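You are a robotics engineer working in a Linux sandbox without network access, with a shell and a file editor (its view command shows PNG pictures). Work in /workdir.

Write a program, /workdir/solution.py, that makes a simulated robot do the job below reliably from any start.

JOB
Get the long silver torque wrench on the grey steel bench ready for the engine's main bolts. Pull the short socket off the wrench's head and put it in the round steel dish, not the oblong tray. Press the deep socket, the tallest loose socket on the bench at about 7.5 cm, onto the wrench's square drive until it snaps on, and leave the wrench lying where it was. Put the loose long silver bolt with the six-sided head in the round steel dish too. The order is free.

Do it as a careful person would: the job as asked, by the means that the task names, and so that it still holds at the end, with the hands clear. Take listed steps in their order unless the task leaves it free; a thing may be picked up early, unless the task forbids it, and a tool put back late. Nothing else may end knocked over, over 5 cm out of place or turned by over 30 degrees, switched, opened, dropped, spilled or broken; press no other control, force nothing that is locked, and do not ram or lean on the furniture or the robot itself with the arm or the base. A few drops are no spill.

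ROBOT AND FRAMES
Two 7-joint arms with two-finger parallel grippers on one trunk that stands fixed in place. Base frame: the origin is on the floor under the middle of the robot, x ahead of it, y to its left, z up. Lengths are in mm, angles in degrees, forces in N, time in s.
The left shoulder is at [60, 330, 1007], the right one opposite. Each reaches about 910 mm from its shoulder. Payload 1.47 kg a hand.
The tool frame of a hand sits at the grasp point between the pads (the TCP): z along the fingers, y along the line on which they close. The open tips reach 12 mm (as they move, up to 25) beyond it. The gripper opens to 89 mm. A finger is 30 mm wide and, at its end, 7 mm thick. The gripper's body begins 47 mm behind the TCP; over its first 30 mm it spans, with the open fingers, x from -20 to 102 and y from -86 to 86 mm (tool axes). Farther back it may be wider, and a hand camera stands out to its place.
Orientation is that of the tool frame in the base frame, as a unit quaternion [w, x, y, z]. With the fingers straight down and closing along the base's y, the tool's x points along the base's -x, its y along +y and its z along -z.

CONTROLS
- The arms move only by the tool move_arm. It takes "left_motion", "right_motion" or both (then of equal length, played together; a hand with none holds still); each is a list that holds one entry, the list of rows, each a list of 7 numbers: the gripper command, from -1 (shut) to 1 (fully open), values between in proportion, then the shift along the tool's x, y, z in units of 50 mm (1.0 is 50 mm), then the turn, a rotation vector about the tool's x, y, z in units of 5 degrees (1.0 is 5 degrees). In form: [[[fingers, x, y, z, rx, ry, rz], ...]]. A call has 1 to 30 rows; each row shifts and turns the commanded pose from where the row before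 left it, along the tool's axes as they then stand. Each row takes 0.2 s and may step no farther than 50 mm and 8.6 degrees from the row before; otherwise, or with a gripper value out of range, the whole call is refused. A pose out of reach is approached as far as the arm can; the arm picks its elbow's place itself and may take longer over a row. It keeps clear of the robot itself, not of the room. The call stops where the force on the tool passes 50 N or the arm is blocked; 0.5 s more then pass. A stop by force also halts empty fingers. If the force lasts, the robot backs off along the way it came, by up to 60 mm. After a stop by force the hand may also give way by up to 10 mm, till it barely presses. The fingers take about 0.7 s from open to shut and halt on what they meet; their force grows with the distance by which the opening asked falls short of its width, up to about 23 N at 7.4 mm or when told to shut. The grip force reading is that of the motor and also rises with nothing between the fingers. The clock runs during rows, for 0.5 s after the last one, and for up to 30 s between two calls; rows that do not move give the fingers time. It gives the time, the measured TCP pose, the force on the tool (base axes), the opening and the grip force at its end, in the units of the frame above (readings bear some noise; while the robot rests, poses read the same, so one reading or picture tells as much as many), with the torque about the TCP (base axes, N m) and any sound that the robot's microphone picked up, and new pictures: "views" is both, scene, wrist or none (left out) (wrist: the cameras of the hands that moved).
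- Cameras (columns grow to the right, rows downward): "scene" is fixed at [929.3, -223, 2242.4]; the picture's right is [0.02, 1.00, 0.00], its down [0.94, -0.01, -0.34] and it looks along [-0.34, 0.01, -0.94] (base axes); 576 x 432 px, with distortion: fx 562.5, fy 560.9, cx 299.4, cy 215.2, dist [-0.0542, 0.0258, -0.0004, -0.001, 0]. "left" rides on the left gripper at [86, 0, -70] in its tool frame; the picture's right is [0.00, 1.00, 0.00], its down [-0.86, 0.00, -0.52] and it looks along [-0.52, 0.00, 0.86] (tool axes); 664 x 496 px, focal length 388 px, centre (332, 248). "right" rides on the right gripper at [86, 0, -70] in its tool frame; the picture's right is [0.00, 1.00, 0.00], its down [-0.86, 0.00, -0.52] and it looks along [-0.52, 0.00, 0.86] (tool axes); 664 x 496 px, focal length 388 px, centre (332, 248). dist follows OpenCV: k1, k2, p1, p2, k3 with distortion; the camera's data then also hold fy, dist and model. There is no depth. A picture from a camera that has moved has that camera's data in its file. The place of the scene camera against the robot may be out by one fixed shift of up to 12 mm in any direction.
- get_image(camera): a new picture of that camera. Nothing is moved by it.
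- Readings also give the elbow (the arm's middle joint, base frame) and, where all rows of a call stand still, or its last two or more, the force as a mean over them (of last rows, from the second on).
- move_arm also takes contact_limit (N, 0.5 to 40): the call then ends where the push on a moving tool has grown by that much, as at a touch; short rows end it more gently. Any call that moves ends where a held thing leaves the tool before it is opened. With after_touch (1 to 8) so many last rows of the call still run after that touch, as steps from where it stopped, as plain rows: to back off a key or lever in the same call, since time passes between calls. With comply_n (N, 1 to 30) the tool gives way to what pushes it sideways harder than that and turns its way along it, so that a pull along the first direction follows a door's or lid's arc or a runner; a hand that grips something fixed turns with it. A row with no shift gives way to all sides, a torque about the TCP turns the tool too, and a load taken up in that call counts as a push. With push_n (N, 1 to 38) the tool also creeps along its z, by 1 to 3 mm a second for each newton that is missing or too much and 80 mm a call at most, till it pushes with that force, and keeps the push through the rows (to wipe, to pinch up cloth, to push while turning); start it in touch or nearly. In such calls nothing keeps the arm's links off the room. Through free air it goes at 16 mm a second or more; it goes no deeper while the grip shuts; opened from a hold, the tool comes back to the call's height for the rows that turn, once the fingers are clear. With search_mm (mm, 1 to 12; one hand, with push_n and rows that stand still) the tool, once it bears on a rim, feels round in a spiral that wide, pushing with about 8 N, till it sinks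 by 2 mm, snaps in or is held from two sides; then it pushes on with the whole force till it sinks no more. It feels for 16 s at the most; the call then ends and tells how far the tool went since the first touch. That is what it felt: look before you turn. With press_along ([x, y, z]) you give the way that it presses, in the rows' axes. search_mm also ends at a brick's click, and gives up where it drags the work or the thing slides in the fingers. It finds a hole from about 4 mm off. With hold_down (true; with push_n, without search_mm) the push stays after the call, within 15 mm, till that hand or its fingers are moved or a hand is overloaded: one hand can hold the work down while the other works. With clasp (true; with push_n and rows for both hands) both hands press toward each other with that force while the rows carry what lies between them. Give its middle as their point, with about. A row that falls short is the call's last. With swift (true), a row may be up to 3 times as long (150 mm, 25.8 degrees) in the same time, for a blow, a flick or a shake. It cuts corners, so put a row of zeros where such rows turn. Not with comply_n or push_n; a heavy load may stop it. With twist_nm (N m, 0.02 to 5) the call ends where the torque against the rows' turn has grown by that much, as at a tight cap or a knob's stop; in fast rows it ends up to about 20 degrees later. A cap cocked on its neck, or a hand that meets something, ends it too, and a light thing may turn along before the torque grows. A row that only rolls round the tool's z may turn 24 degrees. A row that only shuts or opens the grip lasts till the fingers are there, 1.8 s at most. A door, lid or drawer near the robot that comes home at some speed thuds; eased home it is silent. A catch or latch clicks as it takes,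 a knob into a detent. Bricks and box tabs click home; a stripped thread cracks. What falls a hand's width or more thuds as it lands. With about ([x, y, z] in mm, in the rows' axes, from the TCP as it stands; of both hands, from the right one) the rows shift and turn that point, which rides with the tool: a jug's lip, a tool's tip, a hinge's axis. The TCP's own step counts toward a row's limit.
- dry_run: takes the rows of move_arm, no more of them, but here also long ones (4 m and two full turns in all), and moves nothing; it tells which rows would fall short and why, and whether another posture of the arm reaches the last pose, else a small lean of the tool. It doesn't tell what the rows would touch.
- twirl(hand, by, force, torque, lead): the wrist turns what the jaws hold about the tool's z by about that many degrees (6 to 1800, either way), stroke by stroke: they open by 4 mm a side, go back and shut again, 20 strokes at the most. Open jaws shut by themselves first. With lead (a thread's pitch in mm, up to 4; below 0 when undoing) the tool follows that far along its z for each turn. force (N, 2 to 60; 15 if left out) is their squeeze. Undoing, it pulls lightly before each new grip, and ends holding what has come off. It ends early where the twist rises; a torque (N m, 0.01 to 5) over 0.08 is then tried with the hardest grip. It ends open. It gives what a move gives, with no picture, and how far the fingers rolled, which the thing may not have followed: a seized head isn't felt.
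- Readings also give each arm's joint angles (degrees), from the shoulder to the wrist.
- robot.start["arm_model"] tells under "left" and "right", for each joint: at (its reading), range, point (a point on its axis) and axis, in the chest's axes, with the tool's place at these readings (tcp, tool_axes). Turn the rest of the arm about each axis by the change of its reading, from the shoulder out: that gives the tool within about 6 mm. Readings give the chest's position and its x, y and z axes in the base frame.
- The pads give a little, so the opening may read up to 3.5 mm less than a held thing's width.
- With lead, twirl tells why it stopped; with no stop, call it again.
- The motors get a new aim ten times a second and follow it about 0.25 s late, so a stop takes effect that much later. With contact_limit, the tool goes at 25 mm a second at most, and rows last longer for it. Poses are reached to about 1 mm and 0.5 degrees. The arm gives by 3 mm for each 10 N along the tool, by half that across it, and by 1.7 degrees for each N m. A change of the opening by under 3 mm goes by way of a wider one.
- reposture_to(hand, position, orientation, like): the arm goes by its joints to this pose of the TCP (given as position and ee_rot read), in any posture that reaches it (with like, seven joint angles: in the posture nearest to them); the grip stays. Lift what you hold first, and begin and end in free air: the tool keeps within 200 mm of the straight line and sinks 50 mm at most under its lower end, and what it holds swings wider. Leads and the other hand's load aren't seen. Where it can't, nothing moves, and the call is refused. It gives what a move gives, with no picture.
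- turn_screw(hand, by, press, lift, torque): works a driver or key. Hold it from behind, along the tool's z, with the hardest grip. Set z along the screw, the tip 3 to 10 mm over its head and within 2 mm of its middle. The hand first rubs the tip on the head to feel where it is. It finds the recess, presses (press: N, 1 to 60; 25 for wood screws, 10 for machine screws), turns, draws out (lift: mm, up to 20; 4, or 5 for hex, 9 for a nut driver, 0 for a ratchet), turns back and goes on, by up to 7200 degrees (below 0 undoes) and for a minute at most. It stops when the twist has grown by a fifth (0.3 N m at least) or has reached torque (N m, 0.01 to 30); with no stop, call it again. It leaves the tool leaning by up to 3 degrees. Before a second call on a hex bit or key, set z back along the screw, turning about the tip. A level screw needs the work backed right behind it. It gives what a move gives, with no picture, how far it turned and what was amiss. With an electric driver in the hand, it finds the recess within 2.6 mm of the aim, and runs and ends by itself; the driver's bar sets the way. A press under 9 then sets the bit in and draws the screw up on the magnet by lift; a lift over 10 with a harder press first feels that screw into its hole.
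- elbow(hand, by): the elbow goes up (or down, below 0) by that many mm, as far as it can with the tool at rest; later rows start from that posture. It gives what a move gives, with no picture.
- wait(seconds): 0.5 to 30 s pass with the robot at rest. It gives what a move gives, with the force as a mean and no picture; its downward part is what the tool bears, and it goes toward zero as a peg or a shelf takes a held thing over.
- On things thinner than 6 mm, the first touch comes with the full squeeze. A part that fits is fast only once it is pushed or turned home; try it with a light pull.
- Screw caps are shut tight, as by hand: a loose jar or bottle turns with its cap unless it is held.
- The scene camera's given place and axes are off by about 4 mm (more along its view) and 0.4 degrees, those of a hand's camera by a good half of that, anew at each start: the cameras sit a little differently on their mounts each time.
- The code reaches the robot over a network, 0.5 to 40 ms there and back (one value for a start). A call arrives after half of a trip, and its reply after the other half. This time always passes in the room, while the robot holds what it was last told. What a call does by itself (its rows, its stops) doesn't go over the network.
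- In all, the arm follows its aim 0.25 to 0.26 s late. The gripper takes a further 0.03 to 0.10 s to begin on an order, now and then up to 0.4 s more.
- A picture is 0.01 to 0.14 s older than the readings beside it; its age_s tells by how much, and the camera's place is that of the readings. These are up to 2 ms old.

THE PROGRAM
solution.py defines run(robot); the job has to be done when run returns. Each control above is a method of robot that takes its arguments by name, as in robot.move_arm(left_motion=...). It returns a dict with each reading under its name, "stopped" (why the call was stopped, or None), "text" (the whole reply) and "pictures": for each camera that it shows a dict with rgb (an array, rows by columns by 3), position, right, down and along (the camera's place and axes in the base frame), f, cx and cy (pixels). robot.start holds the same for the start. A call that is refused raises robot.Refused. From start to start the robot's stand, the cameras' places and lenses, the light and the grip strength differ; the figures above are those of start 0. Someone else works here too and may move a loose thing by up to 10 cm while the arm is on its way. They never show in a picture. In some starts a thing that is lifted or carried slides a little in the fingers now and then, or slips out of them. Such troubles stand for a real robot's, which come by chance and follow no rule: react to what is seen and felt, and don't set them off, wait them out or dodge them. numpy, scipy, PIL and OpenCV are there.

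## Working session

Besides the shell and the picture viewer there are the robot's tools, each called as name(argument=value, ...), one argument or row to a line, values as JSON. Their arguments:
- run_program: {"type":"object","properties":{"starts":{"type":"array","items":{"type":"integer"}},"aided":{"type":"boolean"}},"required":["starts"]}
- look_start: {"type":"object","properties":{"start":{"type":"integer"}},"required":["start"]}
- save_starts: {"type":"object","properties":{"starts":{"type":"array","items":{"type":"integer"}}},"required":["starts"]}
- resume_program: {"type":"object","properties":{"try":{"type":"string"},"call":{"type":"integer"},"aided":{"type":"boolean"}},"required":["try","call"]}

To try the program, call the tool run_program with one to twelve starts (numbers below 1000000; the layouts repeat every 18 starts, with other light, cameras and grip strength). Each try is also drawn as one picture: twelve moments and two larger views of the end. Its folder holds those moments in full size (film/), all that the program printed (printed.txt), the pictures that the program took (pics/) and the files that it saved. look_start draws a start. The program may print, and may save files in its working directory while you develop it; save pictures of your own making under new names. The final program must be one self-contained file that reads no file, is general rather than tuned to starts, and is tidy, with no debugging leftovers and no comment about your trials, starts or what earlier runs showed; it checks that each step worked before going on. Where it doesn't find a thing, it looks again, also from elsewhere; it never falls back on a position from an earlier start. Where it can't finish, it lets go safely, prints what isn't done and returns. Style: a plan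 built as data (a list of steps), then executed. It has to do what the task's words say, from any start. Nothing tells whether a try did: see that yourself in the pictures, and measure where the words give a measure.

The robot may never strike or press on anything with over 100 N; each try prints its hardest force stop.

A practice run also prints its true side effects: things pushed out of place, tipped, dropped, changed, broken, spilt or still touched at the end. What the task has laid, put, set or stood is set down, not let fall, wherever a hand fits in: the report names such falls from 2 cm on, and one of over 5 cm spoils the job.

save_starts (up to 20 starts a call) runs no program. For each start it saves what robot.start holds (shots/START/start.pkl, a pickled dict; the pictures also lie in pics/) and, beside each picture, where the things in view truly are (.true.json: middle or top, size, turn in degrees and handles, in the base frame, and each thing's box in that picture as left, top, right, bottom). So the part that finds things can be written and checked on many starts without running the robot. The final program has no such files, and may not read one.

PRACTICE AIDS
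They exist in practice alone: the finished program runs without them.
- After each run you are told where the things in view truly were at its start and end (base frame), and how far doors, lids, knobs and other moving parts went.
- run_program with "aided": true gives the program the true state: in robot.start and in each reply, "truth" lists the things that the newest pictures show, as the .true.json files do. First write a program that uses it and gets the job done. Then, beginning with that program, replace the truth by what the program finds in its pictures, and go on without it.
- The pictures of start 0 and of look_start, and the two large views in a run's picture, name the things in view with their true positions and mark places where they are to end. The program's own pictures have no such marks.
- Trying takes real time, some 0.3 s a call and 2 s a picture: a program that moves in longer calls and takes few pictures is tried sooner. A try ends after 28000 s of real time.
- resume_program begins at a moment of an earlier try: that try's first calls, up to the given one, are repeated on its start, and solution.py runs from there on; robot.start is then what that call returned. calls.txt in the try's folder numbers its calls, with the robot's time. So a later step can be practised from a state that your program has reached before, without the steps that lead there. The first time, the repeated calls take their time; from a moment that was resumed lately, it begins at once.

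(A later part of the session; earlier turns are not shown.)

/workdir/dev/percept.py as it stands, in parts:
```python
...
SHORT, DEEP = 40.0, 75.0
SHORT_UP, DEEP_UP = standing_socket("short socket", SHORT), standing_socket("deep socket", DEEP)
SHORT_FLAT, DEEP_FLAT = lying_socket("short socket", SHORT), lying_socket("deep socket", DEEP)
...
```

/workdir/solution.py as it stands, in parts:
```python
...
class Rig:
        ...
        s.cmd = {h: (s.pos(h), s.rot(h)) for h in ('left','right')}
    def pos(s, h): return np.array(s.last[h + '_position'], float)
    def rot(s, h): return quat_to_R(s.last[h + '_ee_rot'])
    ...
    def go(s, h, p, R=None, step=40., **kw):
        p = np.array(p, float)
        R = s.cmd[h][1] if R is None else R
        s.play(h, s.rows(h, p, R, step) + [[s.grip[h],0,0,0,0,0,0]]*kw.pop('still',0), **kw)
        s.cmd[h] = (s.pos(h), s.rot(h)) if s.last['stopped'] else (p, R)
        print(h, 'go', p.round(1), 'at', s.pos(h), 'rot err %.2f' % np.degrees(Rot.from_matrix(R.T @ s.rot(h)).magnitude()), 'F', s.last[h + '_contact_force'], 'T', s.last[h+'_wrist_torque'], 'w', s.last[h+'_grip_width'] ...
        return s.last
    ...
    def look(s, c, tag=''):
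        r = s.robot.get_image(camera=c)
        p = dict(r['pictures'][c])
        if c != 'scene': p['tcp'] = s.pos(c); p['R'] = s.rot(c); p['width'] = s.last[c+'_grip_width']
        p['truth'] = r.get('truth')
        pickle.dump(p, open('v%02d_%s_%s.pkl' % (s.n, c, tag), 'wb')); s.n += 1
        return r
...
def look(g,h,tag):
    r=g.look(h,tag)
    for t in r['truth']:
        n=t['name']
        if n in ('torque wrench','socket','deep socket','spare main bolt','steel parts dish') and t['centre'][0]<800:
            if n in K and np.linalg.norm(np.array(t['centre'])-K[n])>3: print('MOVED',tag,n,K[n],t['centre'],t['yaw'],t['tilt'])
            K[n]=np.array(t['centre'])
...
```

View /tmp/m.png

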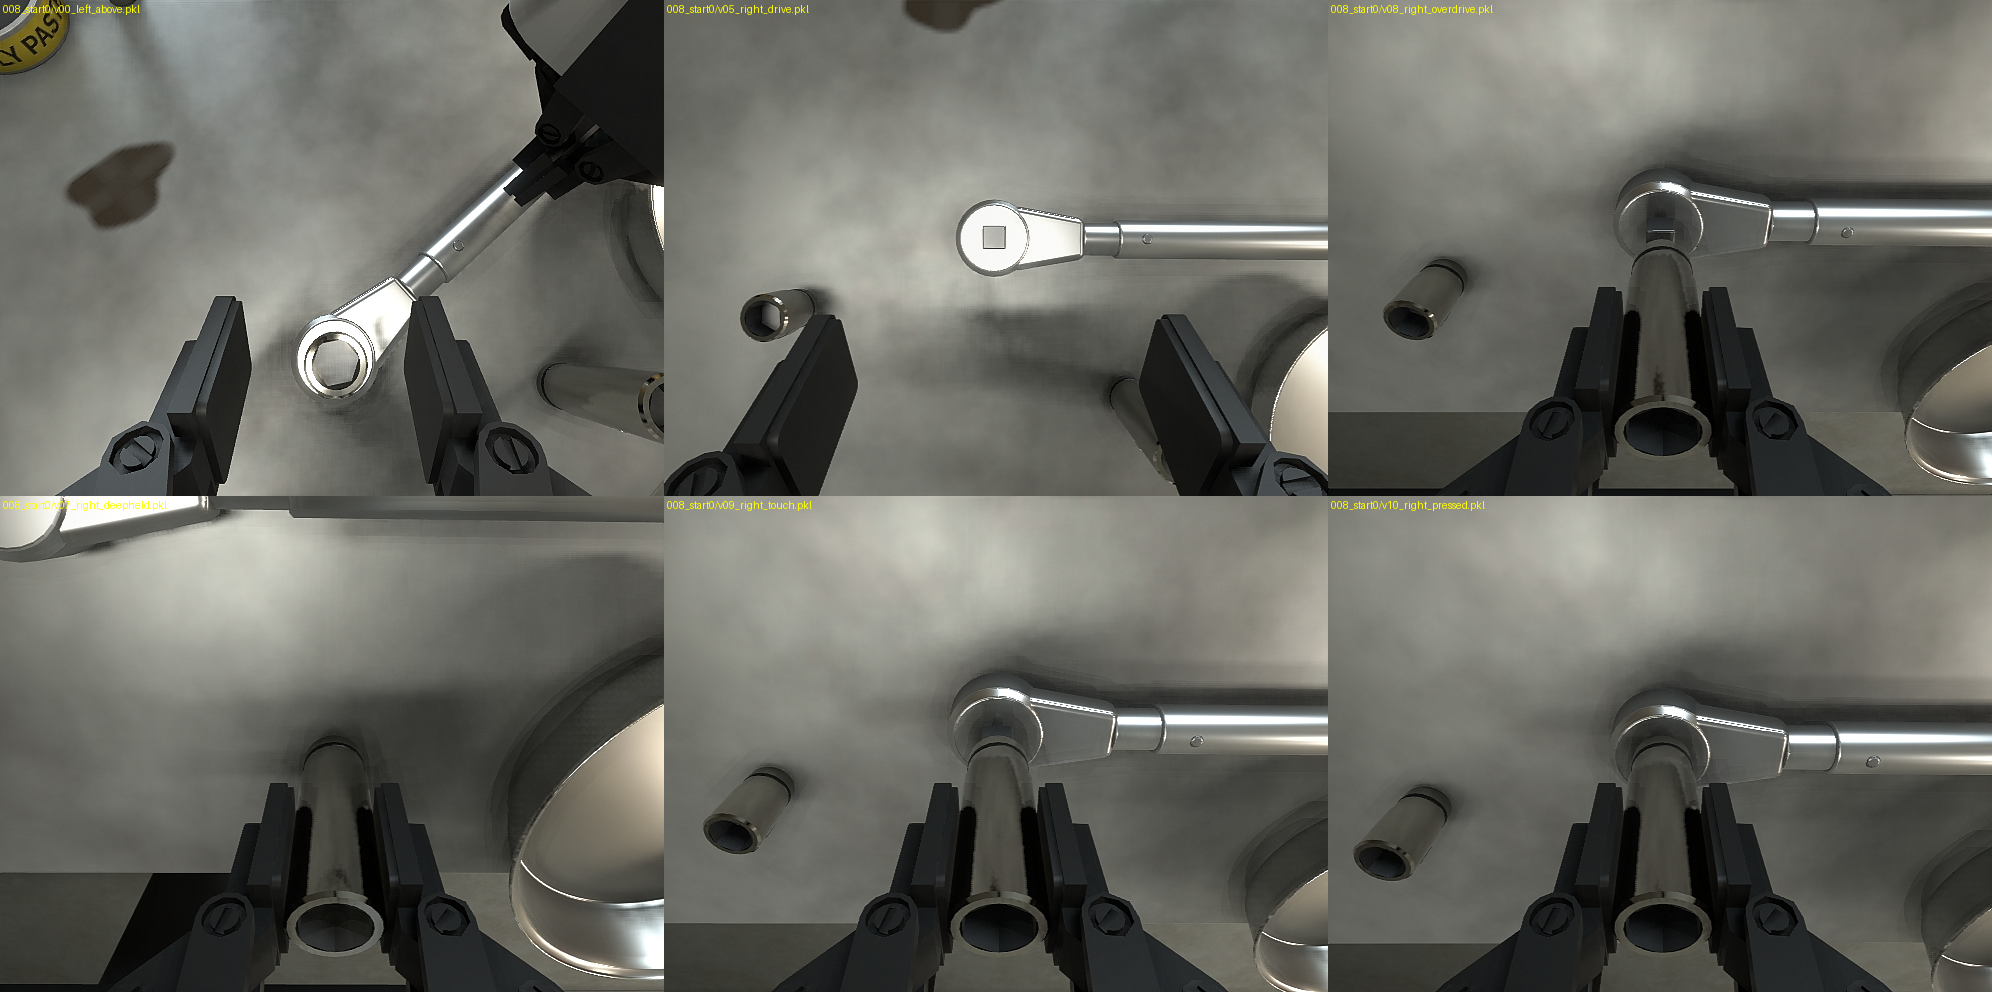

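```bash
cd /workdir; cat > dev/core.py <<'E'
"""Readies a torque wrench: swaps its short socket for the deep one, and puts the short socket and a bolt in the dish.

Things are found by fitting outlines of their shapes to the edges in the hand cameras' pictures. Each step of
the plan looks first, acts if it is not yet done, and then looks again. Lengths are in mm, angles in degrees.
"""
import itertools
import math
from dataclasses import dataclass
from typing import Callable

import cv2
import numpy as np
import scipy.fft
import scipy.ndimage
from scipy.spatial.transform import Rotation

# The robot
UP = np.array([0.0, 0.0, 1.0])
SHOULDER = np.array([60.0, 330.0, 1007.0])
UPRIGHT_REACH, TILTED_REACH = 695.0, 790.0
OPEN, FINGER_TIP = 89.0, 25.0
CAMERA_PLACE, CAMERA_TILT = np.array([86.0, 0.0, -70.0]), 31.2
CAMERA_AXES = Rotation.from_euler("y", -CAMERA_TILT, degrees=True).apply([[0, 1, 0], [-1, 0, 0], [0, 0, 1]])

# The parts
SHORT, DEEP, BOLT, DISH, WRENCH = "short socket", "deep socket", "bolt", "dish", "wrench"
LENGTH = {SHORT: 40.0, DEEP: 75.0}
SOCKET_RADIUS, DISH_RADIUS, DISH_HEIGHT = 12.5, 74.5, 42.0
SEAT_HEIGHT, DRIVE_HEIGHT, SHAFT_HEIGHT = 24.5, 37.0, 26.0

# The way of working
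CLOSE_LOOK, WIDE_LOOK = 270.0, 400.0
CARRY_HEIGHT = 54.0
HOLD_DISTANCE, HOLD_FORCE, PULL_PITCH, PRESS_FORCE = 130.0, 30.0, 44.0, 25.0
FAIR_MATCH = 0.5
TRIES = 6


class Setback(Exception):
    """An attempt went wrong; the step may be tried again."""


# ---------------------------------------------------------------------------------------------------- geometry

def spin(axis, degrees):
    return Rotation.from_euler(axis, degrees, degrees=True).as_matrix()


def heading(degrees):
    return spin("z", degrees)[:, 0]


def bearing(vector):
    return math.degrees(math.atan2(vector[1], vector[0]))


def apart(a, b):
    return math.hypot(a[0] - b[0], a[1] - b[1])


def wrapped(degrees, period=360):
    return (degrees + period / 2) % period - period / 2


def at_height(place, height):
    return np.array([place[0], place[1], height])


def tool_axes(facing, pitch=0.0):
    """Fingers down with the camera's side toward the given bearing, then tipped that way by the pitch."""
    return spin("z", facing) @ np.diag([1.0, -1.0, -1.0]) @ spin("y", pitch)


# ------------------------------------------------------------------------------------------------------ shapes
# An edge is a point, a direction and a signed radius, which makes it the visible side of a round bar.

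def line(start, end, gap=3.0, radius=0.0):
    start, way = np.array(start, float), np.subtract(end, start)
    length = np.linalg.norm(way)
    count = max(2, round(length / gap))
    return [[*(start + way * (i + 0.5) / count), *(way / length), radius] for i in range(count)]


def bar(start, end, radius, gap=3.0):
    return line(start, end, gap, radius) + line(start, end, gap, -radius)


def both_sides(start, end, gap=3.0):
    return line(start, end, gap) + line(np.multiply(start, [1, -1, 1]), np.multiply(end, [1, -1, 1]), gap)


def ring(radius, height, count, first=0, last=360):
    angles = np.radians(first + (last - first) * (np.arange(count) + 0.5) / count)
    return [[radius * math.cos(a), radius * math.sin(a), height, -math.sin(a), math.cos(a), 0, 0] for a in angles]


def moved(edges, axes, origin):
    """The edges as given in another frame, whose axes are the rows of a matrix."""
    edges = np.array(edges)
    return np.c_[(edges[:, :3] - origin) @ np.transpose(axes), edges[:, 3:6] @ np.transpose(axes), edges[:, 6]]


@dataclass(frozen=True, eq=False)
class Shape:
    """A thing's outline over the surface that it rests on, and the room that it takes there."""
    edges: np.ndarray
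    level: float = 0.0
    yaws: range = range(1)
    span: tuple = (0.0, 0.0)
    radius: float = 0.0
    top: float = 0.0


def standing_socket(length):
    edges = ring(SOCKET_RADIUS, length, 40) + ring(9.2, length, 20) + bar([0, 0, 10], [0, 0, length], SOCKET_RADIUS, 4)
    return Shape(np.array(edges), length, radius=SOCKET_RADIUS, top=length)


def lying_socket(length):
    """The drive end, with its groove, lies toward +x."""
    half, middle = length / 2, SOCKET_RADIUS
    edges = bar([-half, 0, middle], [half - 14, 0, middle], SOCKET_RADIUS, 2)
    edges += bar([half - 10, 0, middle], [half, 0, middle], 11, 2)
    edges += line([-half, -10, 16], [-half, 10, 16], 1.5) + line([half, -8, 16], [half, 8, 16], 1.5)
    return Shape(np.array(edges), middle, range(0, 360, 5), (8 - half, half - 8), SOCKET_RADIUS, 2 * SOCKET_RADIUS)


STANDING = {name: standing_socket(length) for name, length in LENGTH.items()}
LYING = {name: lying_socket(length) for name, length in LENGTH.items()}
DISH_SHAPE = Shape(np.array(ring(DISH_RADIUS, 41, 120)), 41, radius=DISH_RADIUS, top=DISH_HEIGHT)
BOLT_SHAPE = Shape(np.array(
    bar([-45, 0, 5.5], [28, 0, 10], 5.4) + bar([32, 0, 10], [42, 0, 10.5], 8.2, 1.5)
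    + line([-46, -4, 7], [-46, 4, 7], 1.5) + line([43, -7, 13], [43, 7, 13], 2)
    + both_sides([28.8, 6, 11], [28.8, 10, 11], 1)), 9, range(0, 360, 5), (-40, 36), 10, 21)
WRENCH_SHAPE = Shape(np.array(
    ring(19.2, 24, 40) + ring(21.5, 21, 24, 60, 300) + both_sides([16, 15.5, 22], [48, 10.4, 22])
    + line([48.5, -9, 22], [48.5, 9, 22]) + bar([51, 0, 15], [68, 0, 15], 9.2)
    + bar([72, 0, 15], [120, 0, 15], 11, 5)), 20, range(0, 360, 4), (0, 445), 22, DRIVE_HEIGHT)
DRIVE_SHAPE = Shape(np.vstack([
    moved(line([6.3, -5, DRIVE_HEIGHT], [6.3, 5, DRIVE_HEIGHT], 1), spin("z", turn), 0) for turn in range(0, 360, 90)
]), DRIVE_HEIGHT, range(0, 90, 6))
SHAPES = {
    WRENCH: [WRENCH_SHAPE], DISH: [DISH_SHAPE], BOLT: [BOLT_SHAPE],
    DEEP: [STANDING[DEEP], LYING[DEEP]], SHORT: [STANDING[SHORT], LYING[SHORT]],
}
OPEN_FINGERS = Shape(moved(
    both_sides([-11, 45, 10.5], [11, 45, 10.5], 1) + both_sides([-14.5, 45, 7], [-14.5, 45, -18], 1)
    + both_sides([15, 53, 10], [15, 53, -5], 1) + both_sides([15, 48, 10.5], [15, 52, 10.5], 0.5),
    CAMERA_AXES, CAMERA_PLACE))


@dataclass
class Thing:
    """A shape at a pose: x, y, the height of the surface under it, and its yaw."""
    shape: Shape
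    pose: np.ndarray
    match: float = 0.0

    @property
    def place(self):
        return self.pose[:3]

    def distance(self, points):
        """How far each point is from the thing's footprint, seen from above."""
        local = (np.atleast_2d(points)[:, :2] - self.pose[:2]) @ spin("z", self.pose[3])[:2, :2]
        beyond = np.hypot(local[:, 0] - np.clip(local[:, 0], *self.shape.span), local[:, 1]) - self.shape.radius
        return np.abs(beyond + 5) - 5 if self.shape is DISH_SHAPE else beyond


# ---------------------------------------------------------------------------------------------------- pictures

def edge_field(rgb):
    """Each pixel's edge strength (0 to 1) with its direction doubled, so that either side may be the lighter."""
    grey = cv2.GaussianBlur(np.log(rgb.astype(np.float32).mean(2) + 25), (0, 0), 0.7)
    slope = cv2.Sobel(grey, cv2.CV_32F, 1, 0, scale=1 / 8) + 1j * cv2.Sobel(grey, cv2.CV_32F, 0, 1, scale=1 / 8)
    field = slope ** 2 / (np.abs(slope) ** 2 + 0.02 ** 2)
    return cv2.GaussianBlur(np.dstack([field.real, field.imag]).astype(np.float32), (0, 0), 0.6)


class View:
    """A picture's edges, with the place and the axes (right, down, along) of its camera."""

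    def __init__(self, picture, place, axes):
        self.place, self.axes = np.array(place, float), np.array(axes, float)
        self.focus, self.middle = picture["f"], np.array([picture["cx"], picture["cy"]]) - 0.5
        self.edges = edge_field(picture["rgb"])
        self.clear = np.ones(self.edges.shape[:2], np.float32)

    def project(self, points):
        local = (points - self.place) @ self.axes.T
        return self.middle + self.focus * local[..., :2] / np.maximum(local[..., 2:], 1)

    def hide(self, corners):
        outline = cv2.convexHull(self.project(corners).astype(np.int32))
        cv2.fillConvexPoly(self.clear, outline, 0)
        self.edges *= self.clear[..., None]

    def sample(self, pixels):
        """The edge field at these pixels, and whether each of them is in view."""
        pixels = pixels.astype(np.float32)
        edges, clear = (cv2.remap(layer, pixels, None, cv2.INTER_LINEAR) for layer in (self.edges, self.clear))
        return edges[..., 0] + 1j * edges[..., 1], clear

    def compare(self, shape, poses):
        """The shares of the shape's outline that are matched and that are in view, for each pose."""
        turns = Rotation.from_euler("z", -poses[:, 3:], degrees=True).as_matrix()
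        points, ways = shape.edges[:, :3] @ turns + poses[:, None, :3], shape.edges[:, 3:6] @ turns
        sight = points - self.place
        aside = np.cross(ways, sight)
        size = np.linalg.norm(aside, axis=2) + 1e-9
        points = points + aside * (shape.edges[:, 6] / size)[..., None]
        weights = size / np.linalg.norm(sight, axis=2)
        pixels = self.project(points)
        drawn = self.project(points + ways) - pixels
        edges, clear = self.sample(pixels)
        agreement = -(edges * np.exp(-2j * np.arctan2(drawn[..., 1], drawn[..., 0]))).real
        return np.average(agreement, 1, weights), np.average(clear, 1, weights)

    def plan(self, points):
        """The edge field at a level grid of points, with its directions as they lie on that level."""
        pixels = self.project(points)
        edges, clear = self.sample(pixels)
        along_x, along_y = np.gradient(pixels[..., 0] + 1j * pixels[..., 1], axis=(0, 1))
        slope = np.conj(np.sqrt(edges))
        return np.abs(edges) * np.exp(2j * np.arctan2((slope * along_y).real, (slope * along_x).real)), clear


def rate(shape, poses, views):
    """How well the shape matches at each pose, from 0 to 1; a mostly hidden shape cannot rate high."""
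    matched, seen = np.sum([view.compare(shape, poses) for view in views], axis=0)
    return matched / np.maximum(seen, 0.75)


def lattice(*values):
    return np.array(list(itertools.product(*values)), float)


def best_of(shape, poses, views):
    ratings = np.concatenate([rate(shape, part, views) for part in np.array_split(poses, len(poses) // 1000 + 1)])
    return Thing(shape, poses[ratings.argmax()], float(ratings.max()))


def refine(shape, pose, views, steps):
    """The best fit within some four steps of the pose; a step of zero keeps that coordinate."""
    offsets = lattice(*[step * np.array([0, -1, 1, -2, 2]) if step else [0] for step in steps])
    for scale in (1, 1 / 2, 1 / 4, 1 / 8):
        found = best_of(shape, pose + offsets * scale, views)
        pose = found.pose
    return found


def search(shape, views, middle, reach, free_height=0.0, count=6, cell=1.5):
    """The best fits of a shape that rests at the middle's height, within reach (x, y) of the middle."""
    level = shape.edges[np.abs(shape.edges[:, 5]) < 0.5]
    ways = level[:, 3] + 1j * level[:, 4]
    spots = (level[:, 0] + 1j * level[:, 1] + 1j * ways * level[:, 6]) / cell
    margin = int(np.abs(spots).max()) + 2
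    size = np.array([scipy.fft.next_fast_len(int(2 * half / cell) + 2 * margin) for half in reach])
    grid = middle[:3] + np.dstack([*(np.indices(size) - size[:, None, None] / 2) * cell, np.zeros(size)])
    edges, seen = (sum(parts) for parts in zip(*(view.plan(grid + shape.level * UP) for view in views)))
    spectrum = scipy.fft.fft2((edges / np.maximum(seen, 1)).astype(np.complex64))
    best, best_yaw = np.full(size, -np.inf), np.zeros(size)
    for yaw in shape.yaws:
        turn = np.exp(1j * math.radians(yaw))
        cells = np.round(spots * turn)
        stamp = np.zeros(size, np.complex64)
        np.add.at(stamp, (cells.real.astype(int), cells.imag.astype(int)), -(ways * turn) ** 2)
        fit = scipy.fft.ifft2(spectrum * np.conj(scipy.fft.fft2(stamp))).real
        best_yaw[fit > best] = yaw
        best = np.maximum(best, fit)
    peaks = np.argwhere((best == scipy.ndimage.maximum_filter(best, 7))[margin:-margin, margin:-margin]) + margin
    peaks = sorted(map(tuple, peaks), key=lambda peak: -best[peak])[:count]
    steps = [1, 1, free_height / 4, 1.5 if len(shape.yaws) > 1 else 0]
    return [refine(shape, np.r_[grid[peak], best_yaw[peak]], views, steps) for peak in peaks]


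def best_match(things):
    return max(things, key=lambda thing: thing.match, default=None)


def camera_mount(picture):
    """How a hand camera sits off its given place (shift and roll), from where it shows the open fingers."""
    views = [View(picture, np.zeros(3), np.eye(3))]
    across = np.arange(-8, 8.1, 0.5)
    rough = best_of(OPEN_FINGERS, lattice(across, across, across[::2], [0]), views)
    return refine(OPEN_FINGERS, rough.pose, views, [0.4, 0.4, 0.8, 0.3])


# ------------------------------------------------------------------------------------------------------- hands

class Hand:
    """One arm with its gripper and its camera."""

    def __init__(self, robot, side):
        self.robot, self.side, self.reading = robot, side, robot.start
        self.sign = 1 if side == "left" else -1
        self.shoulder = SHOULDER * [1, self.sign, 1]
        self.aperture = OPEN
        self.mount = Thing(OPEN_FINGERS, np.zeros(4))
        self.parked = False

    def read(self, name):
        return np.array(self.reading[f"{self.side}_{name}"], float)

    @property
    def position(self):
        return self.read("position")

    @property
    def axes(self):
        return Rotation.from_quat(np.roll(self.read("ee_rot"), -1)).as_matrix()

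    @property
    def opening(self):
        return float(self.read("grip_width"))

    def outward(self, place):
        return bearing(place[:2] - self.shoulder[:2])

    def reaches(self, place, reach=UPRIGHT_REACH):
        return apart(place, self.shoulder) <= reach

    def heard(self, sound):
        return any(line.startswith("heard") and sound in line for line in self.reading["text"].splitlines())

    def still(self, count):
        return [[2 * self.aperture / OPEN - 1] + [0.0] * 6] * count

    def rows(self, stations, pace):
        """Rows that lead from the present pose through the stations, each a position with axes."""
        rows, position, axes = [], self.position, self.axes
        for goal, goal_axes in stations:
            turn = Rotation.from_matrix(axes.T @ goal_axes).as_rotvec(degrees=True)
            count = math.ceil(max(np.linalg.norm(goal - position) / pace, np.linalg.norm(turn) / 8, 1))
            for _ in range(count):
                row = [self.still(1)[0][0], *(axes.T @ (goal - position) / count / 50), *(turn / count / 5)]
                rows.append([float(value) for value in row])
                axes = axes @ Rotation.from_rotvec(turn / count, degrees=True).as_matrix()
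            position = goal
        return rows

    def play(self, rows, **options):
        """Plays the rows and tells whether they ended at a touch that was asked for."""
        self.parked = False
        for first in range(0, len(rows), 30):
            self.reading = self.robot.move_arm(**{f"{self.side}_motion": [rows[first:first + 30]]}, **options)
            stopped = self.reading["stopped"]
            if stopped and "contact_limit" in options and "force on the tool changed" in stopped:
                return True
            if stopped:
                raise Setback(f"the {self.side} hand {stopped}")
        return False

    def go(self, position, axes=None, within=4.0, pace=40.0, by_way_of=()):
        """Moves through free air, and makes up for what the arm falls short."""
        axes = self.axes if axes is None else axes
        stations = [(place, axes) for place in (*by_way_of, position)]
        for _ in range(4):
            self.play(self.rows(stations, pace) + self.still(2))
            if np.linalg.norm(self.position - position) <= within:
                return
            stations = stations[-1:]
        if np.linalg.norm(self.position - position) > within + 3:
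            raise Setback(f"the {self.side} hand does not get to {np.round(position)}")

    def shift(self, way, pace=25.0, settle=1, **options):
        return self.play(self.rows([(self.position + way, self.axes)], pace) + self.still(settle), **options)

    def feel(self, way, limit=4.0):
        """Shifts gently, and tells whether a touch ended it."""
        return self.shift(way, 5.0, settle=0, contact_limit=limit)

    def fingers(self, aperture):
        self.aperture = aperture
        self.play(self.still(1))

    def swing(self, position, axes, elbow_out=False):
        """Goes by the joints, well above the bench, to a posture with the wrist in the middle of its range."""
        azimuth = self.outward(position)
        if elbow_out:
            like = self.sign * np.array([45, 0, 58, 0, -95, 0, 48]) + [azimuth, 60, 0, 80, 0, 32, 0]
        else:
            like = [azimuth, 10, 0, 105, 0, 55, wrapped(azimuth - bearing(axes[:, 1]) - 90)]
        self.parked = False
        self.reading = self.robot.reposture_to(
            hand=self.side, position=[float(value) for value in position], like=[float(value) for value in like],
            orientation=[float(value) for value in np.roll(Rotation.from_matrix(axes).as_quat(), 1)])
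        if self.reading["stopped"]:
            raise Setback(f"the {self.side} hand {self.reading['stopped']}")

    def rise(self, height):
        if self.position[2] < height - 10:
            self.go(at_height(self.position, height), within=10)

    def picture(self):
        return self.robot.get_image(camera=self.side)["pictures"][self.side]

    def look(self):
        """A view from the hand's camera, set right for its mount and with the fingers left out."""
        picture = self.picture()
        if self.mount.match < 0.8 and self.opening > OPEN - 1:
            self.mount = best_match([self.mount, camera_mount(picture)])
        mount = self.mount.pose if self.mount.match > FAIR_MATCH else np.zeros(4)
        given = np.array([picture["right"], picture["down"], picture["along"]])
        axes = spin("z", mount[3]) @ given
        view = View(picture, picture["position"] - mount[:3] @ axes, axes)
        tip = 14 + 13 * math.sqrt(max(0.0, 1 - self.opening / OPEN))
        finger = np.array([[x, y + self.opening / 2, z] for x in (-18, 18)
                           for y, z in ((-2, tip), (10, tip), (-2, -45), (22, -40))])
        for side in (1, -1):
            view.hide(picture["position"] + (finger * [1, side, 1] - CAMERA_PLACE) @ CAMERA_AXES.T @ given)
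        return view

    def viewpoint(self, place, height):
        """The tool's pose that has the camera look straight down on the place, or as near to it as the arm gets."""
        outward = self.outward(place)
        distance = min(apart(place, self.shoulder), TILTED_REACH - 0.5 * max(0.0, height - 1100))
        axes = tool_axes(outward, CAMERA_TILT)
        return at_height(self.shoulder + distance * heading(outward), height) - axes @ CAMERA_PLACE, axes


# --------------------------------------------------------------------------------------------------------- job

class Job:
    """The two hands, what is known of the bench, and the checks and actions of the plan's steps."""

    def __init__(self, robot):
        self.robot = robot
        self.left, self.right = Hand(robot, "left"), Hand(robot, "right")
        self.bench = None
        self.things = {}
        self.sweeps = []
        self.on_drive = None
        self.snapped = False

    # ---- getting about

    def other(self, hand):
        return self.right if hand is self.left else self.left

    def hand_for(self, place):
        """The hand that serves the dish if it reaches the place, or else the nearer one."""
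        hands = sorted((self.right, self.left), key=lambda hand: apart(hand.shoulder, self.things[DISH].place))
        return hands[0] if hands[0].reaches(place) else min(hands, key=lambda hand: apart(hand.shoulder, place))

    def park(self, hand):
        if not hand.parked:
            if self.bench is not None:
                hand.rise(self.bench + 170)
            hand.swing(hand.shoulder + [400, 90 * hand.sign, 90], tool_axes(0, CAMERA_TILT))
            hand.parked = True

    def look_down(self, hand, place, height):
        self.park(self.other(hand))
        hand.rise(self.bench + 140)
        hand.aperture = OPEN
        hand.go(*hand.viewpoint(place, self.bench + height), within=8)
        return hand.look()

    def room(self, points, ignoring=()):
        """How far the points stay, sideways, from the known things that reach up to them."""
        points = np.atleast_2d(points)
        return min((thing.distance(points)[points[:, 2] < thing.pose[2] + thing.shape.top + 6].min(initial=999)
                    for name, thing in self.things.items() if name not in ignoring), default=999)

    def hand_room(self, position, axes, aperture, ignoring):
        fingers = [[x, side * (aperture / 2 + y), z] for x in (-15, 0, 15) for side in (-1, 1)
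                   for y, z in ((0, FINGER_TIP), (8, FINGER_TIP), (14, -5), (28, -25))]
        body = lattice(np.linspace(-20, 102, 8), np.linspace(-70, 70, 8), [-47])
        return self.room(position + np.vstack([fingers, body]) @ axes.T, ignoring)

    def roomiest(self, hand, position, facings, aperture, ignoring, pitch=0.0):
        """Of the facings, one that leaves the hand room and turns the wrist little."""
        def merit(facing):
            room = self.hand_room(position, tool_axes(facing, pitch), aperture, ignoring)
            return min(room, 12) - abs(wrapped(facing - hand.outward(position))) / 30
        return max(facings, key=merit)

    # ---- finding things

    def spot(self, name, views, middle, reach):
        """Searches the views for a thing, away from the others that are known; None if it is not there."""
        others = [thing for other, thing in self.things.items() if other not in (name, DISH)]
        found = best_match(
            thing for shape in SHAPES[name] for thing in search(shape, views, at_height(middle, self.bench), reach)
            if name in (WRENCH, DISH) or all(other.distance(thing.place) > -other.shape.radius / 2 for other in others))
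        return found if found and found.match > FAIR_MATCH else None

    def sweep(self, ahead):
        """Views of the whole bench in front of the robot, from well above it."""
        views = []
        for hand in (self.right, self.left):
            self.park(self.other(hand))
            self.park(hand)
            hand.aperture = OPEN
            axes = tool_axes(0, CAMERA_TILT)
            for forward, aside in ((0, 110), (20, -40), (0, -190)):
                hand.go(hand.shoulder + [ahead + forward, aside * hand.sign, 215] - axes @ CAMERA_PLACE, axes, within=10)
                views.append(hand.look())
        return views

    def survey(self):
        ahead = 500 + 60 * (len(self.sweeps) // 6 % 3)
        self.sweeps += self.sweep(ahead)
        views, middle, reach = self.sweeps[-6:], np.array([ahead + 130, 0]), (230, 720)
        if self.bench is None:
            dish = best_match(thing for drop in range(80, 400, 20) for thing in
                              search(DISH_SHAPE, views, at_height(middle, SHOULDER[2] - drop), reach, 14, 1, 3))
            if dish.match < FAIR_MATCH:
                raise Setback("the dish is not in view")
            self.bench, self.things[DISH] = dish.pose[2], dish
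        for name in (WRENCH, DEEP, BOLT):
            found = self.things.get(name) or self.spot(name, views, middle, reach)
            if found:
                self.things[name] = found

    def all_found(self):
        return all(name in self.things for name in (WRENCH, DEEP, BOLT, DISH))

    def locate(self, name, hand=None):
        """Finds a thing anew from close above it, looking round about if it is no longer where it was."""
        last = self.things[name].place
        lookouts = [(last, CLOSE_LOOK)] + [(last + [x, y, 0], WIDE_LOOK)
                                           for x, y in ((-20, 0), (-60, 170), (-60, -170), (110, 0))]
        for place, height in lookouts:
            for _ in range(3):
                view = self.look_down(hand or self.hand_for(place), place, height)
                found = self.spot(name, [view], view.place, (0.55 * height, 0.7 * height))
                if found is None:
                    break
                if height == CLOSE_LOOK and apart(found.place, place) < 30:
                    self.things[name] = found
                    return view
                place, height = found.place, CLOSE_LOOK
        found = self.spot(name, self.sweep(500), np.array([650, 0]), (250, 720))
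        if found:
            self.things[name] = found
        raise Setback(f"the {name} is not where it was")

    def still_there(self, name, view):
        """Fits a thing again close to where it was; None if the view does not bear that out."""
        thing = self.things[name]
        found = refine(thing.shape, thing.pose, [view], [1, 1, 0, 0.5 if len(thing.shape.yaws) > 1 else 0])
        return found if found.match > 0.7 * FAIR_MATCH else None

    def inspect_drive(self):
        """Looks at the wrench's head and notes which socket, if any, sits on its drive."""
        view = self.locate(WRENCH)
        pose = self.things[WRENCH].pose
        fits = {name: refine(shape, pose + [0, 0, SEAT_HEIGHT + 4, 0], [view], [0.7, 0.7, 3, 0])
                for name, shape in STANDING.items()}
        fits[None] = best_match(search(DRIVE_SHAPE, [view], pose, (3, 3)))
        name = max(fits, key=lambda name: fits[name].match if fits[name] else 0)
        if fits[name].match < 0.8 * FAIR_MATCH:
            raise Setback("the wrench's drive cannot be made out")
        self.on_drive = name
        if name:
            self.things[name] = fits[name]

    def free_spot(self, ignoring):
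        """A clear place that both hands reach, between the known things and so surely on the bench."""
        corners = cv2.convexHull(np.array([thing.place[:2] for thing in self.things.values()], np.float32))

        def merit(place):
            inside = cv2.pointPolygonTest(corners, (float(place[0]), float(place[1])), True)
            overreach = max(apart(place, hand.shoulder) for hand in (self.left, self.right)) - UPRIGHT_REACH + 15
            return min(self.room(place, ignoring), 100) + min(inside, 25) + 3 * min(inside, 0) - 5 * max(overreach, 0)
        return max(lattice(range(350, 700, 10), range(-150, 151, 10), [self.bench]), key=merit)

    # ---- handling things

    def close_on(self, hand, name, position, axes, aperture, width):
        """Comes down round a thing from just above it, and shuts the fingers on it."""
        hand.aperture = aperture
        hand.go(hand.position * [1, 1, 0] + position * [0, 0, 1] + 60 * UP, axes) if False else None
        if hand.feel(position - hand.position):
            if hand.position[2] > position[2] + 5:
                raise Setback(f"the fingers met something over the {name}")
            hand.shift(3 * UP)
        hand.fingers(0)
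        if not width - 4 < hand.opening < width + 3:
            raise Setback(f"the fingers did not close on the {name}")

    def pick_up(self, hand, name, pitch=0.0):
        """Takes hold of a thing from above; gives the height of the tool over the thing's underside."""
        thing = self.things[name]
        width = 11.0 if name == BOLT else 2 * SOCKET_RADIUS
        aperture = width + 22
        if thing.shape is STANDING.get(name):
            position = thing.place + max(thing.shape.top - 15, FINGER_TIP + 4) * UP
            facings = hand.outward(position) + np.arange(-90, 91, 15)
        else:
            position = thing.place + (FINGER_TIP + 2) * UP + (6 if name == BOLT else 0) * heading(thing.pose[3])
            facings = thing.pose[3] + np.array([0, 180])
        axes = tool_axes(self.roomiest(hand, position, facings, aperture, [name]), pitch)
        hand.aperture = aperture
        hand.go(at_height(position, thing.pose[2] + max(thing.shape.top, 45) + 40), axes, within=1)
        if not self.still_there(name, hand.look()):
            raise Setback(f"the {name} is no longer under the hand")
        self.close_on(hand, name, position, axes, aperture, width)
        return hand.position[2] - thing.pose[2]

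    def carry(self, hand, name, hang, goal, axes=None):
        """Takes the held thing over to the goal, low but clear of what is in the way."""
        start = hand.position
        path = np.linspace(start, at_height(goal, start[2]), int(apart(start, goal) / 10) + 2)
        height = self.bench + CARRY_HEIGHT
        for other, thing in self.things.items():
            if other != name and thing.distance(path).min() < 50:
                height = max(height, thing.pose[2] + thing.shape.top + 12)
        self.things[name].pose[:2] = start[:2]
        try:
            hand.go(at_height(start, height + hang), pace=15)
            hand.go(at_height(goal, height + hang), axes, within=1.5, pace=20)
        finally:
            self.things[name].pose[:2] = hand.position[:2]

    def set_down(self, hand, name, hang, floor):
        """Lowers the held thing till it rests, lets go and draws the hand up."""
        if not hand.feel((floor + hang - 12 - hand.position[2]) * UP, 3):
            raise Setback(f"there is nothing under the {name}")
        self.let_go(hand)

    def let_go(self, hand):
        hand.fingers(min(hand.opening + 16, OPEN))
        hand.shift(60 * UP, 12)

    # ---- the short socket comes off

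    def short_is_off(self):
        self.inspect_drive()
        return self.on_drive != SHORT

    def pull_off(self):
        """One hand holds the wrench down by its shaft; the other pulls the socket up and stands it on the bench."""
        wrench = self.things[WRENCH]
        shaft = wrench.place + HOLD_DISTANCE * heading(wrench.pose[3])
        holder = self.right if shaft[1] < wrench.place[1] else self.left
        puller = self.other(holder)
        holder.aperture = 0
        holder.go(at_height(shaft, self.bench + 130), tool_axes(wrench.pose[3]), pace=30)
        holder.go(at_height(shaft, self.bench + SHAFT_HEIGHT + FINGER_TIP + 15), within=1)
        if not holder.feel(-25 * UP):
            raise Setback("the wrench's shaft is not under the hand")
        holder.play(holder.still(6), push_n=HOLD_FORCE, hold_down=True)

        axes = tool_axes(puller.outward(wrench.place), PULL_PITCH)
        grasp = (SEAT_HEIGHT + 26.5) * UP - 6 * axes[:, 2]
        puller.aperture = 2 * SOCKET_RADIUS + 24
        puller.swing(wrench.place + grasp + 130 * UP - 70 * heading(puller.outward(wrench.place)), axes, elbow_out=True)
        puller.go(wrench.place + grasp + 60 * UP, axes)
        socket = best_match(search(STANDING[SHORT], [puller.look()], wrench.place + SEAT_HEIGHT * UP, (15, 15)))
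        if socket is None or socket.match < 0.8 * FAIR_MATCH:
            raise Setback("the short socket is not under the hand")
        position = at_height(socket.place, self.bench) + grasp
        puller.go(position + 45 * UP, axes, within=1)
        self.close_on(puller, SHORT, position, axes, puller.aperture, 2 * SOCKET_RADIUS)
        start = puller.position[2]
        for _ in range(4):
            puller.shift(10 * UP, 2, settle=2)
            if puller.position[2] > start + 15:
                break
        else:
            puller.shift(-35 * UP, 5)
            raise Setback("the short socket does not come off")
        if puller.opening < SOCKET_RADIUS:
            raise Setback("the fingers slid off the short socket")

        hang = start - self.bench - SEAT_HEIGHT
        self.things[SHORT].pose[2] = self.bench
        self.carry(puller, SHORT, hang, self.free_spot([SHORT]))
        self.set_down(puller, SHORT, hang, self.bench)
        self.park(puller)
        holder.shift(70 * UP, 8)

    # ---- the deep socket goes on

    def deep_is_on(self):
        if self.snapped or self.on_drive == DEEP:
            self.inspect_drive()
        return self.snapped and self.on_drive == DEEP

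    def press_on(self):
        if self.on_drive == SHORT:
            raise Setback("the short socket is in the way")
        drive = self.things[WRENCH].place
        hand = self.hand_for(drive)
        self.locate(DEEP, hand)
        hang = self.pick_up(hand, DEEP)
        self.carry(hand, DEEP, hang, drive, tool_axes(self.things[WRENCH].pose[3] + 90))
        wrench = self.still_there(WRENCH, hand.look())
        hand.go(at_height(drive, self.bench + DRIVE_HEIGHT + hang + 8), within=0.7)
        hand.feel(-30 * UP)
        hand.play(hand.still(6), push_n=PRESS_FORCE, search_mm=5)
        heard = hand.heard("snap")
        hand.shift(3 * UP, settle=3)
        self.snapped = hand.read("mean force")[2] < -4
        hand.shift(-3 * UP)
        self.things[DEEP].pose[2] = self.bench + SEAT_HEIGHT
        if not self.snapped:
            raise Setback(f"the deep socket did not snap on {heard}")
        self.let_go(hand)

    # ---- things go in the dish

    def in_dish(self, name):
        view = self.locate(name)
        self.things[DISH] = self.still_there(DISH, view) or self.things[DISH]
        return apart(self.things[name].place, self.things[DISH].place) < DISH_RADIUS - 15

    def stow(self, name):
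        """Puts a thing in the dish, or, if it is beyond that hand's reach, first where both hands get at it."""
        hand = self.hand_for(self.things[name].place)
        dish = self.things[DISH]
        hang = self.pick_up(hand, name)
        if not hand.reaches(dish.place):
            self.carry(hand, name, hang, self.free_spot([name]))
            self.set_down(hand, name, hang, self.bench)
            return
        facing = hand.outward(dish.place)
        if name == SHORT:
            goal = dish.place + 34 * heading(facing)
        else:
            away = bearing(dish.place - self.things[SHORT].place)
            goal = dish.place + 18 * heading(away)
            facing += wrapped(away + 90 - facing, 180)
        self.carry(hand, name, hang, goal, tool_axes(facing))
        if not self.still_there(DISH, hand.look()):
            print("dish not seen")
        self.set_down(hand, name, hang, self.bench + 2)

    # ---- after a setback, and at the end

    def recover(self):
        for hand in (self.left, self.right):
            if hand.aperture == 0 and hand.opening > 5:
                hand.feel(-60 * UP, 3)
                self.let_go(hand)
        for hand in (self.left, self.right):
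            self.park(hand)


@dataclass(frozen=True)
class Step:
    text: str
    is_done: Callable
    act: Callable
    subject: tuple = ()


PLAN = [
    Step("find the wrench, the deep socket, the dish and the bolt", Job.all_found, Job.survey),
    Step("pull the short socket off the wrench", Job.short_is_off, Job.pull_off),
    Step("press the deep socket onto the drive", Job.deep_is_on, Job.press_on),
    Step("put the short socket in the dish", Job.in_dish, Job.stow, (SHORT,)),
    Step("put the bolt in the dish", Job.in_dish, Job.stow, (BOLT,)),
]


def carry_out(job, step):
    for attempt in range(TRIES + 1):
        try:
            if step.is_done(job, *step.subject):
                return True
            if attempt < TRIES:
                step.act(job, *step.subject)
        except (Setback, job.robot.Refused) as setback:
            print(f"Setback in '{step.text}': {setback}")
            job.recover()
    return False


def run(robot):
    job = Job(robot)
    undone = [step.text for step in PLAN if not carry_out(job, step)]
    job.recover()
    print("Not done: " + "; ".join(undone) if undone else "All done.")
E
cat > dev/hooks.py <<'E'


# ================= development hooks =================
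import time as _time, traceback as _tb, pickle as _pk
_log = open('log.txt', 'w'); _n = [0]; _seen = {}
def _w(*a):
    print(*a, file=_log, flush=True)
def _f(v, d=1): return '[' + ' '.join(('%.' + str(d) + 'f') % x for x in np.ravel(v)) + ']'
_NAMES = {id(s): n + str(i) for n, l in SHAPES.items() for i, s in enumerate(l)}
def _t(t): return 'None' if t is None else '%s %s %.2f' % (_NAMES.get(id(t.shape), '?'), _f(t.pose), t.match)
class _Proxy:
    def __init__(s, r): s._r = r; s.start = r.start; s.Refused = r.Refused; s._truth(r.start)
    def _truth(s, r):
        for t in r.get('truth') or []:
            n = t['name']
            if n in ('torque wrench', 'socket', 'deep socket', 'spare main bolt', 'steel parts dish') and t['centre'][0] < 900:
                v = np.r_[t['centre'], t['yaw'], t['tilt']]
                if n not in _seen or np.abs(v - _seen[n]).max() > 0.9: _w('      TRUTH', n, _f(v, 0))
                _seen[n] = v
    def __getattr__(s, name):
        fn = getattr(s._r, name)
        def call(**kw):
            _n[0] += 1
            try: r = fn(**kw)
            except Exception as e:
                _w('  #%d %s REFUSED %s' % (_n[0], name, e)); raise
            if name == 'get_image':
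                _w('  #%d image %s' % (_n[0], kw['camera']))
            else:
                h = kw.get('hand') or ('left' if 'left_motion' in kw else 'right')
                rows = (kw.get(h + '_motion') or [[]])[0]
                opt = {k: v for k, v in kw.items() if k not in ('left_motion', 'right_motion', 'hand', 'position', 'orientation', 'like')}
                ex = [l[:150] for l in r['text'].split('\n') if not l.startswith(('clock', 'left_', 'right_', 'chest', 'left joints', 'right joints')) and l]
                _w('  #%d t%.0f %s %s n%d %s' % (_n[0], r['clock'], name[:4], h[0], len(rows), opt or ''), _f(r[h + '_position']), 'F' + _f(r.get(h + '_mean force', r[h + '_contact_force'])), 'w%.1f g%.0f' % (r[h + '_grip_width'], r[h + '_grip_force']), _f(r[h + '_joint angles'], 0), ex or '')
            s._truth(r)
            return r
        return call
def _wrap(cls, name):
    fn = getattr(cls, name)
    def w(*a, **k):
        if name not in _QUIET: _w('>', name, *[x for x in a if isinstance(x, str)])
        try: r = fn(*a, **k)
        except Setback as e:
            _w('! %s: %s' % (name, e)); raise
        if name in _QUIET or isinstance(r, Thing): _w('   =', name, *[x for x in a if isinstance(x, str)], _t(r) if r is None or isinstance(r, Thing) else r)
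        if name == 'inspect_drive': _w('   = on drive', a[0].on_drive, _t(a[0].things.get(a[0].on_drive)))
        if name == 'survey': _w('   = bench', a[0].bench, _t(a[0].things.get(DISH)), _t(a[0].left.mount), _t(a[0].right.mount))
        return r
    setattr(cls, name, w)
_QUIET = ('spot', 'still_there', 'free_spot', 'held_socket')
for _k in list(vars(Job)):
    if _k in _QUIET or _k in ('survey', 'locate', 'inspect_drive', 'pick_up', 'carry', 'set_down', 'pull_off', 'press_on', 'stow', 'recover', 'stand_up', 'relay'): _wrap(Job, _k)
PLAN = [Step(s.text, getattr(Job, s.is_done.__name__), next((getattr(Job, k) for k in ('survey', 'pull_off', 'press_on', 'stow') if k == s.act.__name__), s.act), s.subject) for s in PLAN]
_run = run
def run(robot):
    t = _time.process_time()
    try: _run(_Proxy(robot))
    except Exception: _w(_tb.format_exc()); print(_tb.format_exc()[-600:])
    _w('cpu', _time.process_time() - t)
E
cat > dev/mk.sh <<'E'
#!/bin/bash
cd /workdir; cat dev/core.py dev/hooks.py > solution.py; python3 -c "import solution" && rm -f log.txt
E
chmod +x dev/mk.sh; dev/mk.sh
```

```text
(no output)
```

run_program(
  starts=[0],
  aided=true,
)

```text
start 0: the program ran to its end; ended at 385 s after 224 calls; force stops 0; side effects: spare bolt on the floor; spare bolt was dropped, not set down; picture: runs/011_start0/film.png
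truly, at the start (base frame, mm): torque wrench middle [660.0, -353.0, 818.0], turned -90.0 degrees; spare main bolt middle [569.0, 262.0, 808.0], turned 0.0 degrees; steel parts dish middle [559.0, -415.0, 821.0], turned -90.0 degrees; socket middle [660.0, -200.0, 845.0], turned -90.0 degrees; deep socket middle [570.0, -280.0, 837.0], turned -90.0 degrees
truly, at the end (base frame, mm): torque wrench middle [661.0, -354.0, 818.0], turned -90.0 degrees; spare main bolt middle [94.0, -622.0, 8.0], turned -52.0 degrees; steel parts dish middle [559.0, -415.0, 821.0], turned -90.0 degrees; socket middle [590.0, -417.0, 834.0], turned -124.0 degrees; deep socket middle [661.0, -201.0, 862.0], turned -99.0 degrees; torque setting grip middle [661.0, -592.0, 815.0], turned to 200.2 degrees (shut 0.0, open 300.0)
truly, parts that move: torque setting grip turns from 0 (shut) to 300 (open) degrees: 200 at the start, 200 to 200.3 on the way, 200.2 at the end; fastener drawer slides from 0 (shut) to 360 (open) mm: 0 at the start, 0 to 0 on the way, 0 at the end; gasket drawer slides from 0 (shut) to 360 (open) mm: 0 at the start, 0 to 0 on the way, 0 at the end
Setback in 'press the deep socket onto the drive': the right hand stopped in row 6 (right hand): it sank and bears again, or is held from two sides; the commanded pose is now the measured one
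Setback in 'press the deep socket onto the drive': the fingers met something over the deep socket
Setback in 'press the deep socket onto the drive': the fingers met something over the deep socket
Setback in 'press the deep socket onto the drive': the right hand does not get to [ 929. -419.  917.]
Setback in 'press the deep socket onto the drive': the right hand does not get to [ 930. -419.  917.]
Setback in 'press the deep socket onto the drive': the right hand does not get to [ 929. -419.  917.]
Setback in 'put the bolt in the dish': the right hand does not get to [ 541. -415.  883.]
Setback in 'put the bolt in the dish': the bolt is no longer under the hand
Setback in 'put the bolt in the dish': the bolt is no longer under the hand
Setback in 'put the bolt in the dish': the bolt is no longer under the hand
Setback in 'put the bolt in the dish': the bolt is no longer under the hand
Not done: press the deep socket onto the drive; put the bolt in the dish
```

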